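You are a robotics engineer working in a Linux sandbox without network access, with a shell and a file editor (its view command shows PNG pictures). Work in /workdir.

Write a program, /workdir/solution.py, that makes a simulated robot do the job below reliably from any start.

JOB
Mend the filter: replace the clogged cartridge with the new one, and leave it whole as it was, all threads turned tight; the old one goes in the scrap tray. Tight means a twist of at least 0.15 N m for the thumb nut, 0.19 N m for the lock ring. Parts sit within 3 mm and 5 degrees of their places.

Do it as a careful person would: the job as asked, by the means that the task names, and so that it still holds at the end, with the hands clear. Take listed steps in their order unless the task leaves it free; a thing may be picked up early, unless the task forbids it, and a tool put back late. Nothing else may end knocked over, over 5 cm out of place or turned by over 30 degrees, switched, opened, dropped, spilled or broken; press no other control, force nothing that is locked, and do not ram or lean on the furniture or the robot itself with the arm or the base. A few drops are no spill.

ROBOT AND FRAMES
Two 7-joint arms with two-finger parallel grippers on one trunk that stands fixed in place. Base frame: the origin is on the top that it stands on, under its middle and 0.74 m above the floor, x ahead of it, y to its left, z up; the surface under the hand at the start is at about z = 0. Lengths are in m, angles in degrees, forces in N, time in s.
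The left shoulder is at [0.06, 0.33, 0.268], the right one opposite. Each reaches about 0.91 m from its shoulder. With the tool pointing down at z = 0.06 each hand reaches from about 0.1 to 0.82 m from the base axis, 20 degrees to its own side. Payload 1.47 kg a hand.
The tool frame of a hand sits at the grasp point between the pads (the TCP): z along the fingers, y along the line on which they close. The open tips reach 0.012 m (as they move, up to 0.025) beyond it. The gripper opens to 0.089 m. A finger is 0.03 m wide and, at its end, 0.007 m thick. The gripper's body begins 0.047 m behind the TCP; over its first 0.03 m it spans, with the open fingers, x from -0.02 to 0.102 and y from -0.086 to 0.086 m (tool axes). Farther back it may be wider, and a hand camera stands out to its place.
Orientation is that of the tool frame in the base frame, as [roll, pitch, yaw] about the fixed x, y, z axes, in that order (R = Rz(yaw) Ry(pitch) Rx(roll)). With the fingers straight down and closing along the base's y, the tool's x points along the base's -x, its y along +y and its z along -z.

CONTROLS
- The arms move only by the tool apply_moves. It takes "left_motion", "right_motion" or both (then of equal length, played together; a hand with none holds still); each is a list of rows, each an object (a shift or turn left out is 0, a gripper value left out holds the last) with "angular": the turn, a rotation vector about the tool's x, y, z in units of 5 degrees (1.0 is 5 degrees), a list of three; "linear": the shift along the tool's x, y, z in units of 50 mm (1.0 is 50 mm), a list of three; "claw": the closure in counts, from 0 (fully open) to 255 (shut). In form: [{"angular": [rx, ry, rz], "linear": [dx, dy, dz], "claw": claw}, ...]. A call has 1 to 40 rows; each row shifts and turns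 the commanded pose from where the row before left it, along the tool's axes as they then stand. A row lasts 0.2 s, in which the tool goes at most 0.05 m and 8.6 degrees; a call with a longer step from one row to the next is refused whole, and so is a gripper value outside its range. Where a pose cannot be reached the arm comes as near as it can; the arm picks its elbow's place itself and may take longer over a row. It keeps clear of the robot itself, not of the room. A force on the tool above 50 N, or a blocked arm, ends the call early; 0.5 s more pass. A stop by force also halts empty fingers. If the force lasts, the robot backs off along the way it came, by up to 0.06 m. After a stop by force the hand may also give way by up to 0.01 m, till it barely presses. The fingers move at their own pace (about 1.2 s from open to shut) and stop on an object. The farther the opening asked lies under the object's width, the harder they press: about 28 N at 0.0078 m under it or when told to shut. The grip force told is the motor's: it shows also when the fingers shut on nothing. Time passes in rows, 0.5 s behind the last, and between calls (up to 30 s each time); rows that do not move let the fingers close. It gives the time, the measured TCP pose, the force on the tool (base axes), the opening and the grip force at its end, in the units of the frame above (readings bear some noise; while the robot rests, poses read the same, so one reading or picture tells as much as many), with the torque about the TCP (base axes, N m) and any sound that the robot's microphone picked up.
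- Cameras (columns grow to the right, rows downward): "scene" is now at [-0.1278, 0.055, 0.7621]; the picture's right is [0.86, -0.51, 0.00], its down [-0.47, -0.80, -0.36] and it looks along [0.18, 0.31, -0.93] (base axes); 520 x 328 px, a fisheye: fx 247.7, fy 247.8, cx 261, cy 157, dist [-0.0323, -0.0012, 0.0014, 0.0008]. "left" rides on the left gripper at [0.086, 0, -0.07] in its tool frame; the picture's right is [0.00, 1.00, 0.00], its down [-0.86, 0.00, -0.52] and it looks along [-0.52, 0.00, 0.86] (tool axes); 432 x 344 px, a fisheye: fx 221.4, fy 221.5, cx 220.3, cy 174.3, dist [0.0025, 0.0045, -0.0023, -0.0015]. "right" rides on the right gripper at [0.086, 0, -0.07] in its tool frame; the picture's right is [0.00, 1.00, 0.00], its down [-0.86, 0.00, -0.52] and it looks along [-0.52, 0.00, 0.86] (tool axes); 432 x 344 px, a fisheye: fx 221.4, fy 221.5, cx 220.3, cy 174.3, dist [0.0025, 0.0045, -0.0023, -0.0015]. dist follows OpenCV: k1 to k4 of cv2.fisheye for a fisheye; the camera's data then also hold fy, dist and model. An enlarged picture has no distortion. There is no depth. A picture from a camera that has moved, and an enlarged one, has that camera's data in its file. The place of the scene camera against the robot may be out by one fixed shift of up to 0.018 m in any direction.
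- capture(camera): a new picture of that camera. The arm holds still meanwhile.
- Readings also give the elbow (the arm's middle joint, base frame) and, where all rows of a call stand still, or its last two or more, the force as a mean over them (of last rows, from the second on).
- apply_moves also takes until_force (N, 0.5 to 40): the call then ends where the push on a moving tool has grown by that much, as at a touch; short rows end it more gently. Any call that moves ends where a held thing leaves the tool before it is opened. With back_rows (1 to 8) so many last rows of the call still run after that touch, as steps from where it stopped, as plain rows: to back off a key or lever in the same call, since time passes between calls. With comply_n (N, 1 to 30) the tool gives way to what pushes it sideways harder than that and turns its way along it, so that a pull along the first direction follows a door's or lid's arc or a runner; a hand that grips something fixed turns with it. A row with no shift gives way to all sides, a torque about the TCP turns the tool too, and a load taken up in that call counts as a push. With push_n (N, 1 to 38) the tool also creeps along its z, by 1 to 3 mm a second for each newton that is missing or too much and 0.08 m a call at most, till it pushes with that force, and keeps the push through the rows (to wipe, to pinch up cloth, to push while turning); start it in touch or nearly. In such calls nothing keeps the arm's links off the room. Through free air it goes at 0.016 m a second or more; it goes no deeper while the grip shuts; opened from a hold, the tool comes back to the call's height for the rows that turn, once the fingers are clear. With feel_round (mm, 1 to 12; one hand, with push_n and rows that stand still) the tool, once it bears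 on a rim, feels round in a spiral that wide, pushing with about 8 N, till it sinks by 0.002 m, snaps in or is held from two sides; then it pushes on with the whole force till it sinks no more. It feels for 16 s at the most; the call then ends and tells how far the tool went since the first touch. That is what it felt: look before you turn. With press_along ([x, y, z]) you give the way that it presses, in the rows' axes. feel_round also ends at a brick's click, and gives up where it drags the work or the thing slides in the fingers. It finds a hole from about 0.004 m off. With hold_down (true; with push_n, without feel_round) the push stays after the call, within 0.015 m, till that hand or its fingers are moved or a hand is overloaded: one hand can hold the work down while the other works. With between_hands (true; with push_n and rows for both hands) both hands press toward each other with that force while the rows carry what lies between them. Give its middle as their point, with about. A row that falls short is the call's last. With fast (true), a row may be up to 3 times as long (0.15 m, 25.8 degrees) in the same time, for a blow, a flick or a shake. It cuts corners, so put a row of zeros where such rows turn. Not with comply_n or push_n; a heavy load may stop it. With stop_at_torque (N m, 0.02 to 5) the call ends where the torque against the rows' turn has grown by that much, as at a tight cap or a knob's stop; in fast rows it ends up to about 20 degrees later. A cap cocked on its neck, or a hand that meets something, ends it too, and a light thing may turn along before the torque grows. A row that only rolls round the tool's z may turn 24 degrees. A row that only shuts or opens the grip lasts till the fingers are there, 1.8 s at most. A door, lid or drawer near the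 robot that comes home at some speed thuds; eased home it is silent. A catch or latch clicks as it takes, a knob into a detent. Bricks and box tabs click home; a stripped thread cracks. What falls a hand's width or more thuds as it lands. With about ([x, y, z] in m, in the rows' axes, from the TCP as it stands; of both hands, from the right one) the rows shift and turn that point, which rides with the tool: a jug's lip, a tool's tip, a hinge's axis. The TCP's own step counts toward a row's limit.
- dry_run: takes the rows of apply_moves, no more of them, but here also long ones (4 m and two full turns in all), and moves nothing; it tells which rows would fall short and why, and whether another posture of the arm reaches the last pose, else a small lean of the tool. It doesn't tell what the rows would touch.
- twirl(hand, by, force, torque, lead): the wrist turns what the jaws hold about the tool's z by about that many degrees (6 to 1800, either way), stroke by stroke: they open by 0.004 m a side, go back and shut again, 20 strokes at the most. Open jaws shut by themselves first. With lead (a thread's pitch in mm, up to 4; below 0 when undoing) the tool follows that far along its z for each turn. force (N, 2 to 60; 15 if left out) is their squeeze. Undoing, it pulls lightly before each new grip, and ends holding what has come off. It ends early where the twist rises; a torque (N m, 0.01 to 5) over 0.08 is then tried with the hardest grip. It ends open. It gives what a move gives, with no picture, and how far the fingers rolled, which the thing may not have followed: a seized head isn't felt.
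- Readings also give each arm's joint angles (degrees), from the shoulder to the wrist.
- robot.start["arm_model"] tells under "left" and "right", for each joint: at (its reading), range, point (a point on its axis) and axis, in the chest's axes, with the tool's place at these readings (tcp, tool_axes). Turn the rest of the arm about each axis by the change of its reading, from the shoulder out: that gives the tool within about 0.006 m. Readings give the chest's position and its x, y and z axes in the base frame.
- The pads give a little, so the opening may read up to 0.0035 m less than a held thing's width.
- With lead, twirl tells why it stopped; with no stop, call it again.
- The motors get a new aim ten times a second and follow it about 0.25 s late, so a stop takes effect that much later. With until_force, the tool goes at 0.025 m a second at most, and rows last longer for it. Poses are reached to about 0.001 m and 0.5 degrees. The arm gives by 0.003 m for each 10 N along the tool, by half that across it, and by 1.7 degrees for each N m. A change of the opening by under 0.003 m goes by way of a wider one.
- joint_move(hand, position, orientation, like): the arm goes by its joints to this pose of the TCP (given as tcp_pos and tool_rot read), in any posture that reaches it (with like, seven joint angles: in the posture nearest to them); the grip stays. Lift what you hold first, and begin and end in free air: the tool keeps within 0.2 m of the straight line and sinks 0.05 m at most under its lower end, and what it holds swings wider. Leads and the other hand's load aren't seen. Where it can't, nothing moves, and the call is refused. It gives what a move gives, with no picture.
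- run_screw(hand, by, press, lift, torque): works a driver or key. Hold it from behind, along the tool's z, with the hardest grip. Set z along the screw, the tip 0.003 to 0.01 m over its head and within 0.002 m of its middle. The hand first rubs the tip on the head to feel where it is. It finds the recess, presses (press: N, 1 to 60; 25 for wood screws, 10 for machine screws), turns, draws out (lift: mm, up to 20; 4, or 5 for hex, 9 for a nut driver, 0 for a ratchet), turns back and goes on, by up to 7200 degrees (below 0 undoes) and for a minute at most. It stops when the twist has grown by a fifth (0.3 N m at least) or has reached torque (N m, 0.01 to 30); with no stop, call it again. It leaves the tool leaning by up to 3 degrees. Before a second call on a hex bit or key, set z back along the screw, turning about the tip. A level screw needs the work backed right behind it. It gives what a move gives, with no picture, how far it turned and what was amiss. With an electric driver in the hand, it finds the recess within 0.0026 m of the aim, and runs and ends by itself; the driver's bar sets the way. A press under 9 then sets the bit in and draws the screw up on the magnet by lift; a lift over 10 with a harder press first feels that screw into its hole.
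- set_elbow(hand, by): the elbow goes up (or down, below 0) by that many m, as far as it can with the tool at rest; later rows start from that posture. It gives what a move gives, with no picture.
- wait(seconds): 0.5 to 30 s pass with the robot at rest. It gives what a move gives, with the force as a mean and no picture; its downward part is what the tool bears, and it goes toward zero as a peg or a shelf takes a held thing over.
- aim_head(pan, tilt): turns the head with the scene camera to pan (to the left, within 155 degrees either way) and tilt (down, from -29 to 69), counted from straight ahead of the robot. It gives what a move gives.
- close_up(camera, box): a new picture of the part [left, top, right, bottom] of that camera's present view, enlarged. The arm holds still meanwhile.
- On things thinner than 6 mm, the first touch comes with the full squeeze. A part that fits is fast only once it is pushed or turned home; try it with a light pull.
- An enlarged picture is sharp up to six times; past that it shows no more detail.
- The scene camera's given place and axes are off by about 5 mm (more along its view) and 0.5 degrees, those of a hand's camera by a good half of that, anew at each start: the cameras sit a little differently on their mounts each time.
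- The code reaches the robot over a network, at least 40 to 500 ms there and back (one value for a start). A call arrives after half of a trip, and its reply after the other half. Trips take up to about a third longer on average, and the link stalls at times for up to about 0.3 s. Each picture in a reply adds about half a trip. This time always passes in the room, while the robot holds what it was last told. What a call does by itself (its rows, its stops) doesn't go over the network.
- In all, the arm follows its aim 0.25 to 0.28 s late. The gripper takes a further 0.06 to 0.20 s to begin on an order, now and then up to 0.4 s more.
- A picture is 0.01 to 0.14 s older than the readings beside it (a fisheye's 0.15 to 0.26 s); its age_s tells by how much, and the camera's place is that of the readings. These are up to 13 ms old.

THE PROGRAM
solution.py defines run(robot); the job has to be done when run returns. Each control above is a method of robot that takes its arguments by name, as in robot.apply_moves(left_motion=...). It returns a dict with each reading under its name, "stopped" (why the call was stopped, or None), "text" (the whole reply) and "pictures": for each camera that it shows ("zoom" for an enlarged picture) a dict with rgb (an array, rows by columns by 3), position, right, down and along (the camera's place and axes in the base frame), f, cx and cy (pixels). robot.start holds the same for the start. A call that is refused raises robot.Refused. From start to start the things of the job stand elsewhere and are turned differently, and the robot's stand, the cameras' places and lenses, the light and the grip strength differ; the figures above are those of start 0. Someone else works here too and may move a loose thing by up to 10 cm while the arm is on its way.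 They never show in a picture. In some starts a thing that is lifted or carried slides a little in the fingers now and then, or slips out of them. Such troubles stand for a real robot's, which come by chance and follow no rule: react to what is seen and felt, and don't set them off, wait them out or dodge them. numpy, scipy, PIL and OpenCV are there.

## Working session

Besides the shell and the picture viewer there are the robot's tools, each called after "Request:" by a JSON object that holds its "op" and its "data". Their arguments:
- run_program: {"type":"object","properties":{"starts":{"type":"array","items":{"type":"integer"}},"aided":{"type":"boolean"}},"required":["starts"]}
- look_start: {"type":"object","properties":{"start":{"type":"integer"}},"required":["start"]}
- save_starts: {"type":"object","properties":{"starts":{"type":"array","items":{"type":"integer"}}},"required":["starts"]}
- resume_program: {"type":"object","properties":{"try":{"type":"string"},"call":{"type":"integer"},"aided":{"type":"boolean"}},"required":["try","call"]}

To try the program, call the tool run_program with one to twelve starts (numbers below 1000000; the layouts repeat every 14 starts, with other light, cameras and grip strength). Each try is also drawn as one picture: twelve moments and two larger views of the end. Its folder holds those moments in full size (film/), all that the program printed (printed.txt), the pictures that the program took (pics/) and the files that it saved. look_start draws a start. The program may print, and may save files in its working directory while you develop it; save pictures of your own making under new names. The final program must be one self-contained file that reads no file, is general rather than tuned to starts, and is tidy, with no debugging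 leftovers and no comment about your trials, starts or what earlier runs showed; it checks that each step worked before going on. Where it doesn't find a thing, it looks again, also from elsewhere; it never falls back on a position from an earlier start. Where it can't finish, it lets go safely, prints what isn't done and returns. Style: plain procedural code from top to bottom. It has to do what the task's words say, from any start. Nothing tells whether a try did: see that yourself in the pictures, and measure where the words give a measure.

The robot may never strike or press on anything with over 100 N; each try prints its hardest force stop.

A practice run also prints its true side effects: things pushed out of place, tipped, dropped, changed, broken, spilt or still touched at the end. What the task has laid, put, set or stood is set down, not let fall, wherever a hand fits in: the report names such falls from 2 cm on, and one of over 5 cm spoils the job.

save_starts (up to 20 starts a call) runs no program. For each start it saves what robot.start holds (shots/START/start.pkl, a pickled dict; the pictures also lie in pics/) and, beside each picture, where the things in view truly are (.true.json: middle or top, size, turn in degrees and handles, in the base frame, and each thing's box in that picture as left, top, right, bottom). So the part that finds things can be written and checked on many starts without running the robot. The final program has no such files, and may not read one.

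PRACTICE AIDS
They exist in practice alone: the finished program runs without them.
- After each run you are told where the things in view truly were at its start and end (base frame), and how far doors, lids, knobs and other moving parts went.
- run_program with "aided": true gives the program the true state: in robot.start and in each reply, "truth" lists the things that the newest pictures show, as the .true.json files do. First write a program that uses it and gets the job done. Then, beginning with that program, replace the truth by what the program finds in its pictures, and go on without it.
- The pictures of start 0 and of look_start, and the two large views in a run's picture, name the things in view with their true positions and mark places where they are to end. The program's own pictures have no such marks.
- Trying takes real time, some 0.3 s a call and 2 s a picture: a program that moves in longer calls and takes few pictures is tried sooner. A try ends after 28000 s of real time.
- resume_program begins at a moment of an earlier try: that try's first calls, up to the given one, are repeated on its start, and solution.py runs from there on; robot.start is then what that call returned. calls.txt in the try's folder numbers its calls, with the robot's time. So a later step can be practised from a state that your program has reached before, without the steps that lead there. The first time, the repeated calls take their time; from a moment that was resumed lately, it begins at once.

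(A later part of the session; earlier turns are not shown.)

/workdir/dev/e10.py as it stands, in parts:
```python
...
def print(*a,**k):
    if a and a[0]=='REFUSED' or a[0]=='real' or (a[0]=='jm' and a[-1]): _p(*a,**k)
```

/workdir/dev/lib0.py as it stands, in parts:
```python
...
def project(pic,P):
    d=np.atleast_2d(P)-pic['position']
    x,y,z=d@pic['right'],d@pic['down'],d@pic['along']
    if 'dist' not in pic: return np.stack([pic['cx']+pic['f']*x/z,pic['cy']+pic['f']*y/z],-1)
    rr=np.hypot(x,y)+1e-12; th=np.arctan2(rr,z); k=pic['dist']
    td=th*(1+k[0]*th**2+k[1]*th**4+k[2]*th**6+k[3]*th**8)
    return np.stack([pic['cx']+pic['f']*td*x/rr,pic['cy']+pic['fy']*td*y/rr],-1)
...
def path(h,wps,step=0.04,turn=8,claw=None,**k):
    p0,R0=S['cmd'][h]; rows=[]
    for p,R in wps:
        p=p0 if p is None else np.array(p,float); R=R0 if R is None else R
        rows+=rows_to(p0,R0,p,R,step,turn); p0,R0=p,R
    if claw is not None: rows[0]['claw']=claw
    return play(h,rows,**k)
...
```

View /workdir/pics/m.png

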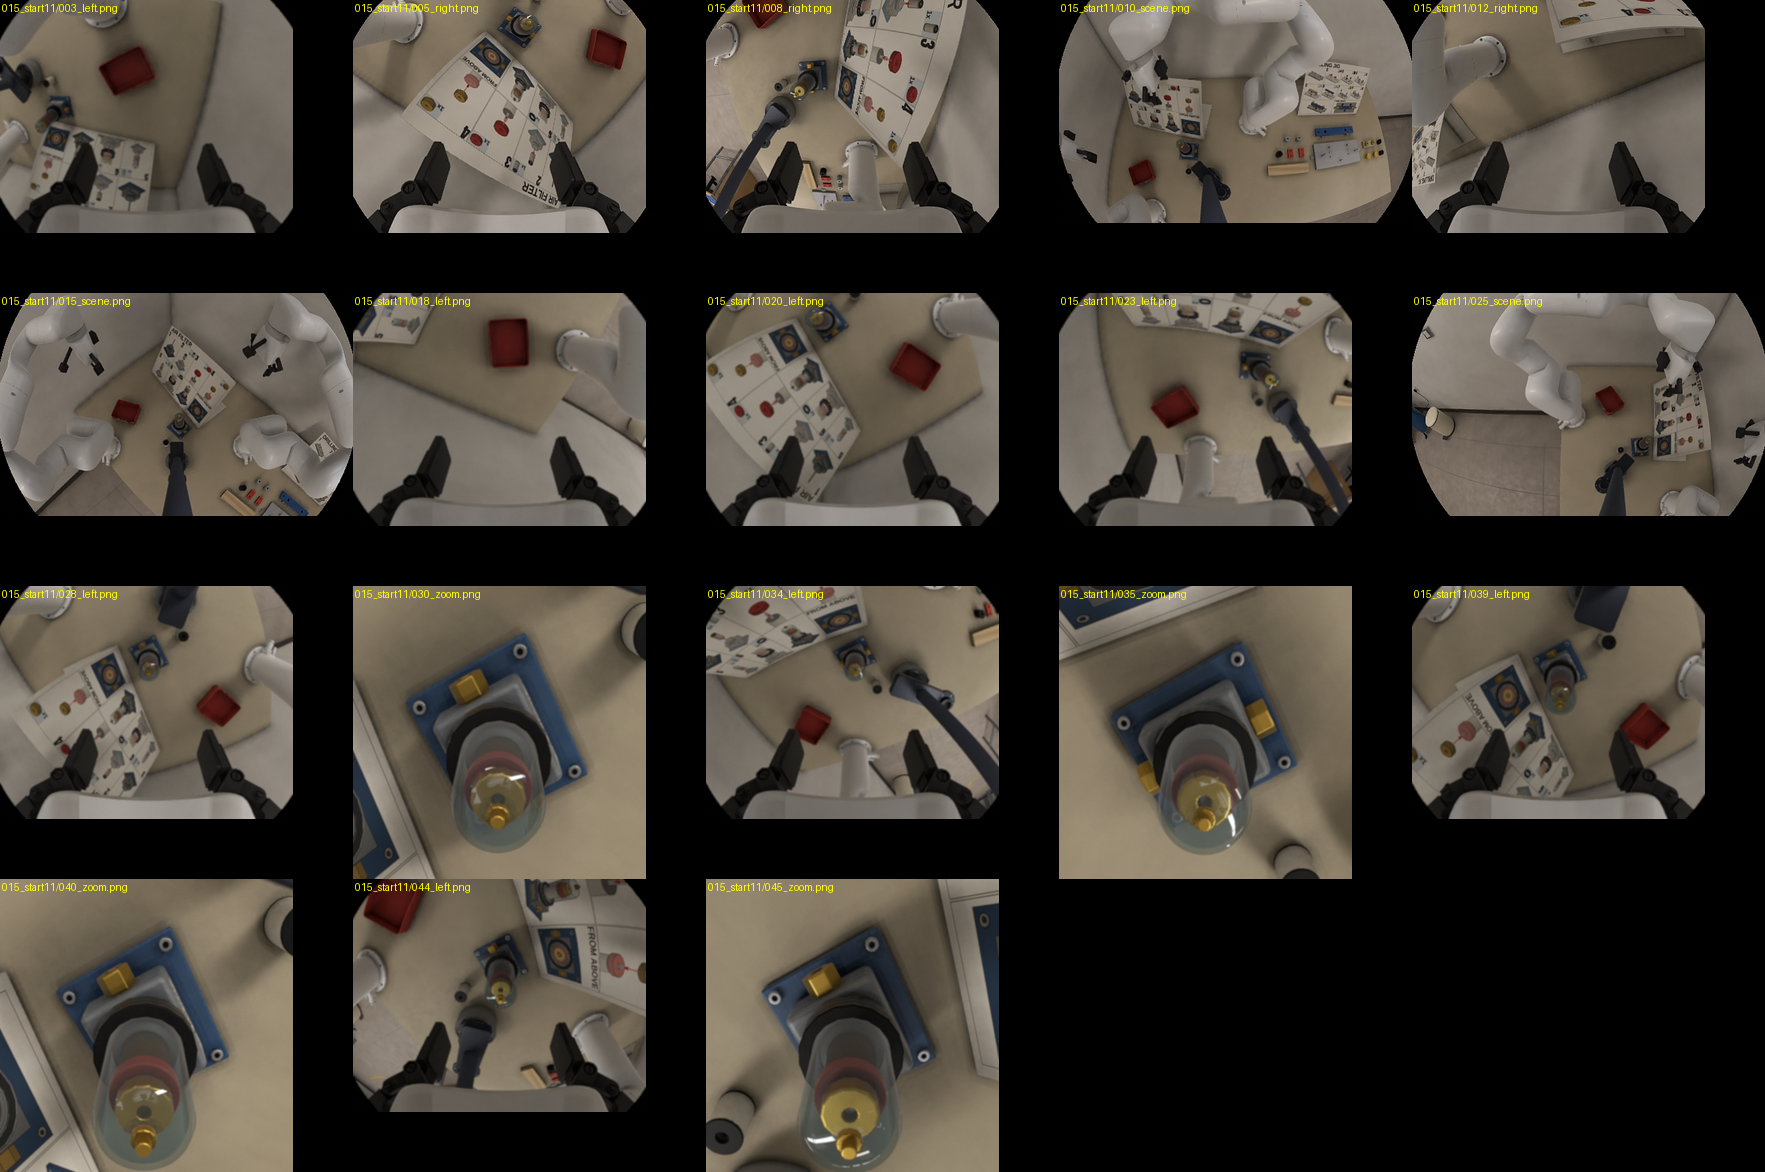

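```bash
cd /workdir; cat > dev/data.py <<'E'
import pickle,glob,sys,cv2
sys.path.insert(0,'dev')
import numpy as np
from PIL import Image
np.set_printoptions(precision=4,suppress=True,linewidth=170)
def load(run):
    L=pickle.load(open(f'runs/{run}/log.pkl','rb'))
    pics=[dict(p,cam=c,truth=r.get('truth'),idx=i) for i,(n,k,r) in enumerate(L) for c,p in r.get('pictures',{}).items()]
    T={}
    for n,k,r in L:
        for t in r.get('truth',[]): T.setdefault(t['name'],t)
    return L,pics,T
def show(ims,cols,name='pics/m.png',scale=1):
    ims=[np.clip(i,0,255).astype('u1') for i in ims]
    ims=[np.dstack([i]*3) if i.ndim==2 else i for i in ims]
    if scale!=1: ims=[cv2.resize(i,None,fx=scale,fy=scale,interpolation=cv2.INTER_AREA) for i in ims]
    h=max(i.shape[0] for i in ims);w=max(i.shape[1] for i in ims)
    M=np.zeros((h*((len(ims)+cols-1)//cols),w*cols,3),'u1')
    for k,i in enumerate(ims): M[h*(k//cols):h*(k//cols)+i.shape[0],w*(k%cols):w*(k%cols)+i.shape[1]]=i
    Image.fromarray(M).save(name)
E
python3 - <<'E'
import sys; sys.path.insert(0,'dev')
from data import *
from lib0 import project
out=[]
def pl(pic,f,a,b,s):
    A,B=np.meshgrid(np.arange(*a,s),np.arange(b[1],b[0],-s))
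    u=project(pic,f(A,B).reshape(-1,3)).reshape(*A.shape,2).astype('f4')
    im=np.clip(cv2.remap(pic['rgb'],u[...,0],u[...,1],cv2.INTER_LINEAR)*1.6,0,255).astype('u1')
    for x in np.arange(-0.2,0.3,0.05):
        for z in np.arange(0,0.5,0.05): cv2.circle(im,(int((x-a[0])/s),int((b[1]-z)/s)),3 if abs(x)+z<.001 else 1,(0,255,0),-1)
    return im
L,P,T=load('015_start0')
for i in (3,15): print(P[i]['position']); out.append(pl(P[i],lambda A,B:np.stack([A,0*A,B],-1),(-.2,.15),(-.05,.4),.0012))
L,P,T=load('015_start8')
print(P[19]['position']);out.append(pl(P[19],lambda A,B:np.stack([A,0*A,B],-1),(-.2,.15),(-.05,.4),.0012))
print(P[11]['position']);out.append(pl(P[11],lambda A,B:np.stack([0*A,A,B],-1),(-.15,.15),(-.05,.4),.0012))
show(out,4)
E
```

```text
[0.213  0.3551 0.4193]
[0.3583 0.2335 0.3999]
[0.3378 0.1708 0.289 ]
[0.3308 0.0189 0.4192]
```

View /workdir/pics/m.png

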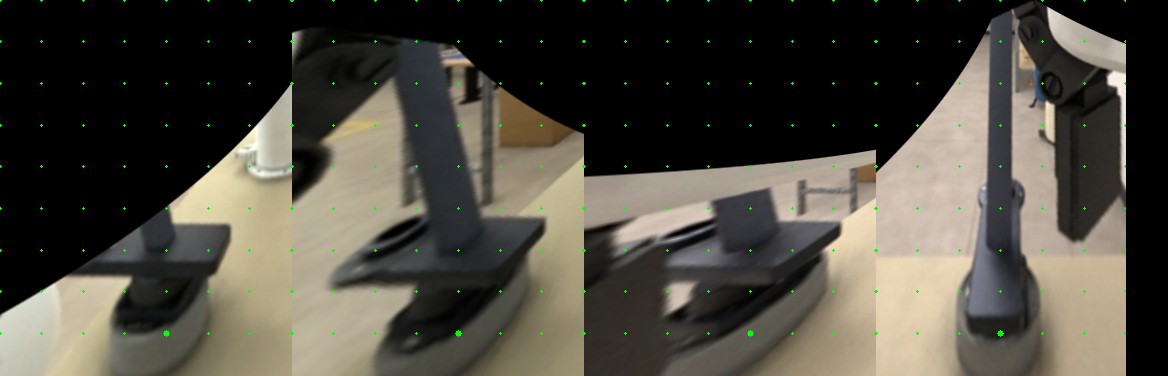

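```bash
cd /workdir; mkdir -p src; cat > dev/col.py <<'E'
import sys; sys.path.insert(0,'dev')
from data import *
from lib0 import project
def samp(im,pic,P):
    u=project(pic,P.reshape(-1,3)).astype('f4')
    return cv2.remap(im,u[None,:,0],u[None,:,1],cv2.INTER_NEAREST,borderValue=(np.nan,)*3)[0]
def logc(pic):
    l=np.log(cv2.GaussianBlur(pic['rgb'].astype('f4'),(0,0),0.7)+6)
    return np.dstack([l[...,0]-l[...,1],l[...,2]-l[...,1],l.mean(2)])
G=np.stack(np.meshgrid(np.arange(.05,.4,.01),np.arange(-.25,.25,.01),[0]),-1)
out=[]
for run in sorted(glob.glob('runs/015_*')):
    L,P,T=load(run[5:]); P=[p for p in P if p['cam']!='zoom']
    s=run[9:]
    for cam in ('scene','left','right'):
        v=[samp(logc(p),p,G) for p in P if p['cam']==cam]
        ref=np.nanmedian(np.vstack(v),0)
        s+=f' {cam} {ref.round(2)} bright {np.array([np.nanmedian(x[:,2]) for x in v[:4]]).round(1)}'
        if cam!='right' and len(out)<16:
            p=[p for p in P if p['cam']==cam][2 if cam=='scene' else 4]
            c=logc(p)-ref
            out.append(np.dstack([128+c[...,0]*600,128+c[...,2]*60,128+c[...,1]*600]))
    print(s)
show(out,4,scale=.75)
E
python3 dev/col.py 2>/dev/null
```

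```text
start0 scene [ 0.11 -0.18  4.75] bright [4.7 4.8 4.7 4.8] left [ 0.06 -0.22  4.61] bright [4.7 4.7 4.6 4.5] right [ 0.11 -0.25  4.76] bright [4.7 4.8 4.8 4.8]
start1 scene [ 0.09 -0.19  4.52] bright [4.3 4.5 4.5 4.6] left [ 0.05 -0.13  4.7 ] bright [4.7 4.7 4.7 4.7] right [ 0.08 -0.18  4.55] bright [4.5 4.5 4.6 4.6]
start10 scene [ 0.09 -0.21  4.45] bright [4.5 4.5 4.4 4.4] left [ 0.1  -0.22  4.51] bright [4.5 4.5 4.5 4.5] right [ 0.06 -0.19  4.45] bright [4.4 4.4 4.5 4.6]
start11 scene [ 0.11 -0.19  4.49] bright [4.5 4.5 4.5 4.5] left [ 0.1  -0.18  4.6 ] bright [4.5 4.5 4.6 4.6] right [ 0.1  -0.17  4.72] bright [4.6 4.7 4.8 4.7]
start12 scene [ 0.08 -0.19  4.55] bright [4.5 4.6 4.6 4.6] left [ 0.1  -0.22  4.55] bright [4.5 4.6 4.6 4.6] right [ 0.1  -0.23  4.65] bright [4.7 4.6 4.7 4.7]
start18 scene [ 0.16 -0.21  4.58] bright [4.6 4.6 4.6 4.6] left [ 0.14 -0.2   4.62] bright [4.5 4.6 4.7 4.6] right [ 0.13 -0.2   4.71] bright [4.6 4.8 4.7 4.7]
start3 scene [ 0.04 -0.19  4.47] bright [4.3 4.5 4.5 4.5] left [ 0.12 -0.23  4.45] bright [4.4 4.5 4.4 4.5] right [ 0.1  -0.22  4.54] bright [4.6 4.5 4.5 4.6]
start5 scene [ 0.04 -0.17  4.52] bright [4.5 4.6 4.5 4.5] left [ 0.07 -0.19  4.59] bright [4.5 4.6 4.5 4.6] right [ 0.15 -0.23  4.61] bright [4.6 4.6 4.6 4.6]
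start6 scene [ 0.2  -0.24  4.45] bright [4.4 4.5 4.5 4.5] left [ 0.11 -0.18  4.61] bright [4.6 4.6 4.5 4.7] right [ 0.04 -0.14  4.58] bright [4.4 4.5 4.6 4.7]
start8 scene [ 0.1  -0.18  4.55] bright [4.5 4.6 4.6 4.5] left [ 0.09 -0.17  4.7 ] bright [4.7 4.7 4.5 4.7] right [ 0.09 -0.16  4.56] bright [4.6 4.5 4.5 4.6]
```

View /workdir/pics/m.png

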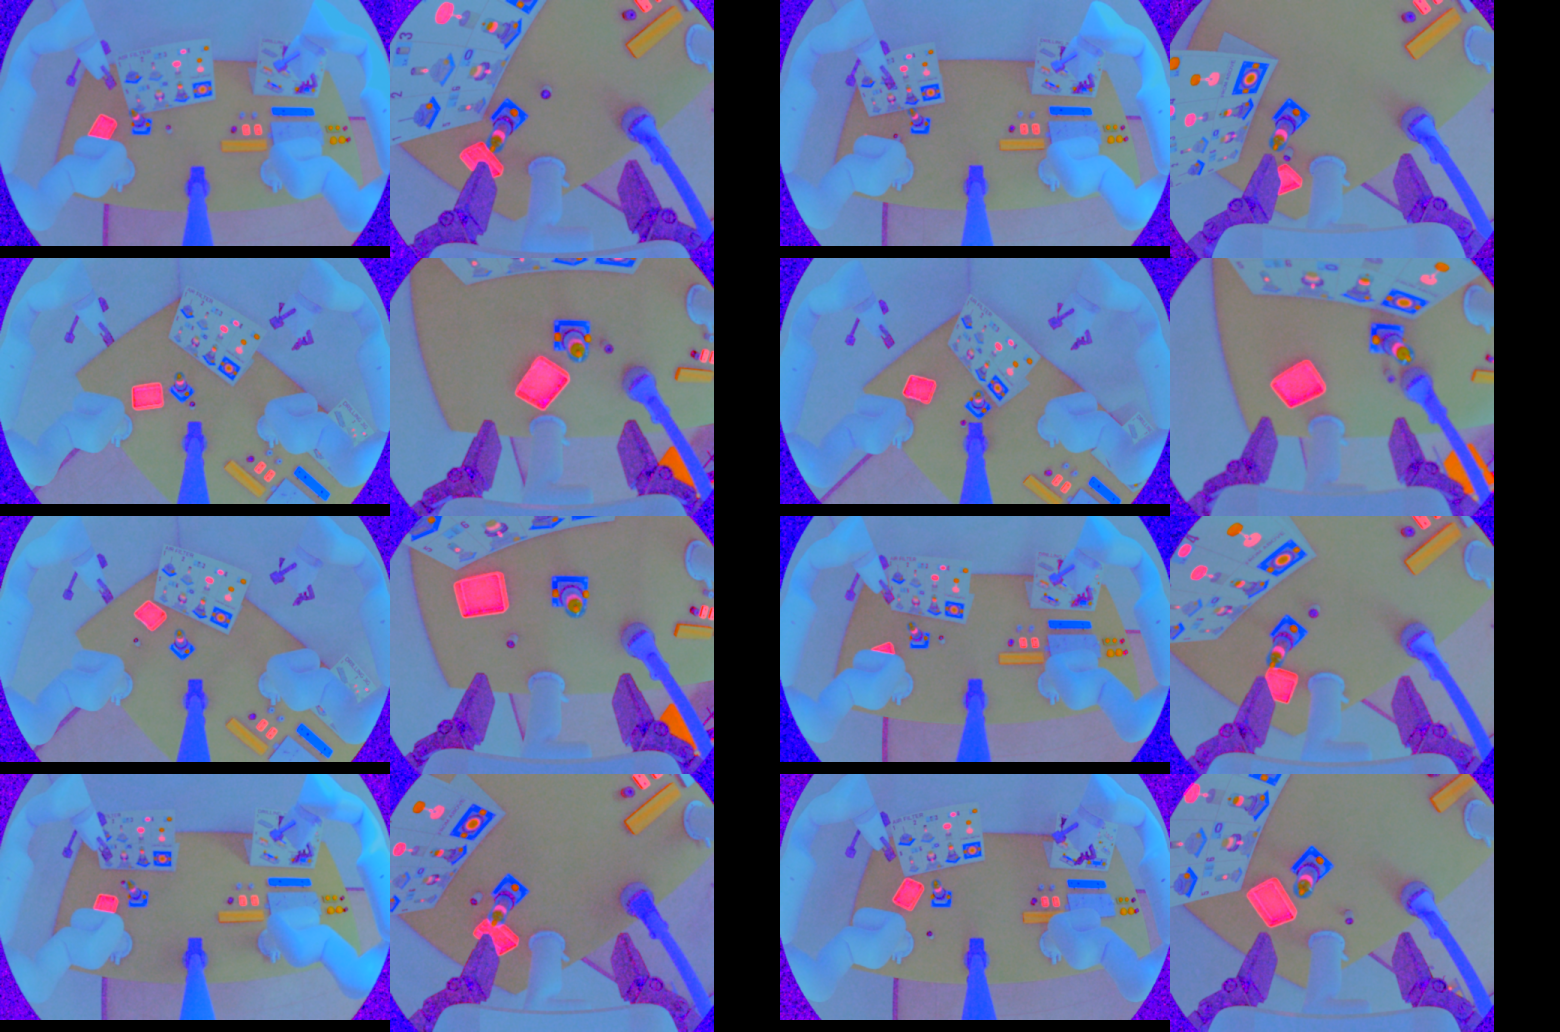

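```bash
cd /workdir; cat > src/00_head.py <<'E'
"""Replace the clogged cartridge of the air filter.

The lock ring is turned with a slanted grip from the side; the bowl, which carries the loose ring on its
flange, the thumb nut, the baffle disc and the cartridges are handled from above.
Lengths are in metres, angles in degrees, places in the base frame.
"""
import cv2
import numpy as np
from scipy import ndimage
from scipy.optimize import least_squares
from scipy.spatial.transform import Rotation

HANDS = ("left", "right")
UP = np.array([0.0, 0.0, 1.0])

# The map of the bench.
CELL = 0.004
GRID = np.stack(np.meshgrid(np.arange(-0.3, 0.9, CELL), np.arange(-0.8, 0.8, CELL), indexing="ij"), -1)

# What the program knows at the moment: readings, aims, the map and the places of the things.
state = {}
E
cat > src/10_geom.py <<'E'


# ---------------------------------------------------------------- geometry

def turn_z(angle):
    return Rotation.from_euler("z", angle, degrees=True).as_matrix()


def tool_axes(heading, lean=0.0):
    """Fingers down, the camera's side toward heading; with a lean the fingers point toward heading too."""
    return Rotation.from_euler("yz", [-lean, heading], degrees=True).as_matrix() @ np.diag([1.0, -1.0, -1.0])


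def at_height(place, z):
    return np.array([place[0], place[1], z])


def bearing(vector):
    return np.degrees(np.arctan2(vector[1], vector[0]))


def wrap(angle):
    return (angle + 180.0) % 360.0 - 180.0


def circle(radius, z=0.0, count=12):
    angles = np.arange(count) * 2 * np.pi / count
    return np.stack([radius * np.cos(angles), radius * np.sin(angles), np.full(count, z)], -1)


def lattice(xs, ys, zs):
    return np.array([(x, y, z) for x in xs for y in ys for z in zs], float)
E
cat > src/20_pics.py <<'E'


# ---------------------------------------------------------------- pictures

def project(picture, points):
    offset = np.asarray(points, float) - picture["position"]
    x, y, z = offset @ picture["right"], offset @ picture["down"], offset @ picture["along"]
    if "dist" in picture:
        radius = np.hypot(x, y) + 1e-12
        angle = np.minimum(np.arctan2(radius, z), 1.4)
        scale = angle * np.polyval([*picture["dist"][::-1], 1.0], angle ** 2) / radius
    else:
        scale = 1.0 / np.maximum(z, 1e-6)
    return np.stack([picture["cx"] + picture["f"] * scale * x,
                     picture["cy"] + picture.get("fy", picture["f"]) * scale * y], -1)


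def sample(image, pixels):
    pixels = np.clip(pixels, -100, 2000).astype(np.float32)
    table = pixels if pixels.ndim == 3 else pixels[None]
    values = cv2.remap(image, table[..., 0], table[..., 1], cv2.INTER_LINEAR)
    return values if pixels.ndim == 3 else values[0]


def log_colours(picture):
    """Red against green, blue against green and brightness, on a scale that ignores the light's strength."""
    logs = np.log(cv2.GaussianBlur(picture["rgb"].astype(np.float32), (0, 0), 0.7) + 6)
    return np.dstack([logs[..., 0] - logs[..., 1], logs[..., 2] - logs[..., 1], logs.mean(2)])


def open_view(picture):
    """The pixels that show neither the lens's rim nor the camera's own open gripper."""
    rows, columns = np.indices(picture["rgb"].shape[:2])
    if "dist" not in picture:
        return np.ones(rows.shape, np.float32)
    u, v = (columns - picture["cx"]) / picture["f"], (rows - picture["cy"]) / picture["f"]
    free = np.hypot(u, v) < 1.0
    if picture["camera"] != "scene":
        free &= (v < 0.55) & ~((v > 0.15) & (abs(u) > 0.3) & (abs(u) < 0.42 + v))
    return free.astype(np.float32)


def learn_bench_colour(pictures):
    """Each camera's colour of the bench: the yellowest large surface in front of the robot."""
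    front = lattice(np.arange(0.05, 0.4, 0.01), np.arange(-0.3, 0.3, 0.01), [0.0])
    for camera in {picture["camera"] for picture in pictures}:
        colours = []
        for picture in pictures:
            if picture["camera"] == camera:
                pixels = project(picture, front)
                colours.append(sample(log_colours(picture), pixels)[sample(open_view(picture), pixels) > 0.99])
        colours = np.vstack(colours)
        blueness = np.percentile(colours[:, 1], 20)
        for _ in range(4):
            bench = np.median(colours[abs(colours[:, 1] - blueness) < 0.04], 0)
            blueness = bench[1]
        state["bench colour"][camera] = bench


def materials(picture):
    """For each material, how much each pixel looks like it, from 0 to 1."""
    if "materials" not in picture:
        red, blue, light = np.moveaxis(log_colours(picture) - state["bench colour"][picture["camera"]], -1, 0)

        def over(value, low, high):
            return np.clip((value - low) / (high - low), 0, 1)

        looks = {
            "bench": over(abs(red), 0.1, 0.06) * over(abs(blue), 0.08, 0.05) * over(light, -1.0, -0.7),
            "red": over(red, 0.25, 0.55) * over(blue, -0.15, 0.0),
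            "blue": over(blue - red, 0.5, 0.8),
            "brass": over(blue, -0.15, -0.45) * over(red, 0.4, 0.3),
            "dark": over(light, -0.45, -0.85) * over(abs(red), 0.3, 0.2) * over(abs(blue - 0.12), 0.3, 0.2),
            "pale": over(abs(blue - 0.16), 0.13, 0.09) * over(abs(red), 0.2, 0.15) * over(light, -0.6, -0.3),
            "print": over(cv2.blur(abs(light - cv2.blur(light, (7, 7))), (17, 17)), 0.02, 0.05),
            "any": 1.0,
        }
        visible = open_view(picture)
        picture["materials"] = {name: (look * visible).astype(np.float32) for name, look in looks.items()}
    return picture["materials"]


def layer(pictures, z, cells=GRID):
    """For each material, the share of the pictures that show it at height z over each cell."""
    points = np.dstack([cells, np.full(cells.shape[:2], z)])
    sums = {}
    for picture in pictures:
        pixels = project(picture, points)
        for name, image in materials(picture).items():
            sums[name] = sums.get(name, 0) + sample(image, pixels)
    views = np.maximum(sums["any"], min(len(pictures), 3))
    return {name: total / views for name, total in sums.items()}


def spread(share, offsets):
    """The mean of a map over a pattern of offsets, around each cell."""
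    steps = np.rint(np.asarray(offsets)[:, :2] / CELL).astype(int)
    pad = abs(steps).max()
    padded = np.pad(share, pad)
    rows, columns = share.shape
    return sum(padded[pad + i:pad + i + rows, pad + j:pad + j + columns] for i, j in steps) / len(steps)


def peak(score, cells=GRID):
    index = np.unravel_index(np.argmax(score), score.shape)
    return float(score[index]), cells[index]


def best_turn(score_at, yaws, cells=GRID):
    """The best (score, place, yaw) of a pattern that may be turned."""
    return max(((*peak(score_at(turn_z(yaw).T), cells), yaw) for yaw in yaws), key=lambda found: found[0])


# ---------------------------------------------------------------- finding things from afar

def spot_filter(pictures):
    plate = spread(layer(pictures, 0.005)["blue"], circle(0.04, count=24))
    ring = spread(layer(pictures, 0.055)["dark"], circle(0.026))
    nut = spread(layer(pictures, 0.125)["brass"], circle(0.006))
    nipple = spread(layer(pictures, 0.148)["brass"], circle(0.003))
    return peak((plate * ring * nut * nipple) ** 0.25)


def spot_tray(pictures, cells=GRID):
    red = layer(pictures, 0.025, cells)["red"]
    inside = lattice(np.linspace(-0.058, 0.058, 9), np.linspace(-0.043, 0.043, 7), [0])
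    outside = np.vstack([lattice([-0.08, 0.08], np.linspace(-0.04, 0.04, 5), [0]),
                         lattice(np.linspace(-0.06, 0.06, 7), [-0.065, 0.065], [0])])
    return best_turn(lambda turn: spread(red, inside @ turn) - spread(red, outside @ turn), range(0, 180, 6), cells)


def cartridge_score(pictures, cells=GRID):
    top = layer(pictures, 0.044, cells)
    side = layer(pictures, 0.012, cells)["pale"]
    return spread(top["dark"], circle(0.006)) * (1 - spread(top["dark"], circle(0.022))) ** 4 \
        * np.sqrt(spread(side, circle(0.004)) * spread(top["bench"], circle(0.026)))


def spot_leaflets(pictures):
    """The printed cards that stand on the bench: the middle of each one's front edge and the way it leans."""
    heights = (0.03, 0.09, 0.15, 0.21)
    levels = [layer(pictures, z) for z in heights]
    cards = [level["print"] * (0.5 + 0.5 * level["pale"]) - level["bench"] for level in levels]
    ground = layer(pictures, 0.0)["bench"]
    across = np.linspace(-0.19, 0.19, 9)
    left = np.ones(ground.shape, np.float32)

    def score_at(turn):
        card = sum(spread(share, lattice([z / 2], across, [0]) @ turn) for share, z in zip(cards, heights))
        edge = spread(ground, lattice([-0.012], across, [0]) @ turn) - spread(ground, lattice([0.012], across, [0]) @ turn)
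        return (card / len(heights) + edge) / 2 * left

    found = []
    for _ in range(2):
        score, place, yaw = best_turn(score_at, range(0, 360, 4))
        found.append((score, place, yaw))
        left = left * (np.linalg.norm(GRID - place, axis=-1) > 0.3)
    return found
E
cat > dev/t_survey.py <<'E'
import sys,time; sys.path.insert(0,'dev')
from data import *
for f in sorted(glob.glob('src/*.py')): exec(open(f).read())
out=[]
for run in sorted(glob.glob('runs/'+sys.argv[1]+'_*')):
    L,P,T=load(run[5:]); P=[dict(p,camera=p['cam']) for p in P if p['cam']!='zoom'][:13]
    t=time.time(); state['bench colour']={}; learn_bench_colour(P)
    s,p=spot_filter(P); o=f"{run[9:]} filt {s:.2f} {((p-T['lock ring']['centre'][:2])*1000).round()}"
    tt=T['scrap tray']; s,p,y=spot_tray(P); o+=f" tray {s:.2f} {((p-tt.get('top',tt.get('centre'))[:2])*1000).round()} {(y-tt['yaw']+90)%180-90}"
    c=cartridge_score(P); s,p=peak(c); s2,p2=peak(c*(np.linalg.norm(GRID-p,axis=-1)>.04)); o+=f" cart {s:.2f} {((p-T['cartridge']['centre'][:2])*1000).round()} 2nd {s2:.2f} {p2.round(2)}"
    lf=spot_leaflets(P); tt=T['filter leaflet']; y0=tt['yaw']+90
    for s,p,y in lf: o+=f" leaf {s:.2f} {((at_height(p,0)-tt['centre'])@turn_z(y0)*1000)[:2].round()} {wrap(y-y0)}"
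    print(o,round(time.time()-t,1))
    g=layer(P,0)['bench']; out.append(np.dstack([g*255,g*255,c*600])[::-1,::-1])
show(out,4,scale=.9)
E
python3 dev/t_survey.py 015
```

```text
start0 filt 0.30 [-1.  0.] tray 0.71 [ 0. -4.] -3.0 cart 0.58 [ 1. -2.] 2nd 0.11 [ 0.59 -0.34] leaf 0.86 [-154. -630.] -13.0 leaf 0.81 [-91.  -4.] -1.0 2.2
start1 filt 0.31 [-1.  0.] tray 0.38 [-4. -9.] 1.0 cart 0.58 [3. 0.] 2nd 0.13 [ 0.48 -0.42] leaf 0.92 [-163. -849.] -11.0 leaf 0.86 [-89.  12.] 1.0 2.2
start10 filt 0.32 [2. 1.] tray 0.92 [4. 0.] 2.0 cart 0.51 [-1.  2.] 2nd 0.11 [-0.29  0.76] leaf 0.83 [-93.  18.] -2.0 leaf 0.56 [-116. -811.] -2.0 2.0
start11 filt 0.33 [4. 0.] tray 0.94 [ 1. -1.] 4.0 cart 0.36 [-2.  4.] 2nd 0.20 [-0.14 -0.29] leaf 0.81 [-95.  10.] -2.0 leaf 0.53 [-400.  305.] 98.0 2.0
start12 filt 0.30 [-2.  1.] tray 0.86 [ 2. -2.] -2.0 cart 0.37 [4. 2.] 2nd 0.10 [-0.29  0.76] leaf 0.76 [-93.  19.] -3.0 leaf 0.53 [-268. -837.] -15.0 2.2
start18 filt 0.27 [-1.  0.] tray 0.50 [ 6. -5.] 2.0 cart 0.41 [2. 3.] 2nd 0.13 [-0.28  0.24] leaf 0.76 [ 131. -722.] 13.0 leaf 0.74 [-88.  12.] 1.0 2.1
start3 filt 0.28 [3. 0.] tray 0.62 [ 5. -5.] 2.0 cart 0.24 [0. 3.] 2nd 0.09 [-0.08 -0.78] leaf 0.84 [-87.  16.] 1.0 leaf 0.70 [  -5. -780.] 1.0 2.2
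start5 filt 0.29 [3. 0.] tray 0.89 [8. 1.] 4.0 cart 0.71 [ 4. -2.] 2nd 0.12 [-0.14  0.2 ] leaf 0.83 [-262. -751.] -14.0 leaf 0.75 [-88.  14.] -2.0 2.0
start6 filt 0.31 [ 2. -3.] tray 0.93 [ 2. -6.] -3.0 cart 0.50 [-2. -6.] 2nd 0.13 [-0.29  0.75] leaf 0.80 [-90.   8.] -2.0 leaf 0.56 [ 161. -866.] 14.0 2.2
start8 filt 0.33 [ 3. -2.] tray 0.84 [ 4. -3.] 2.0 cart 0.63 [ 4. -1.] 2nd 0.13 [ 0.58 -0.46] leaf 0.80 [-90.   4.] -1.0 leaf 0.67 [-143. -791.] -5.0 2.2
```

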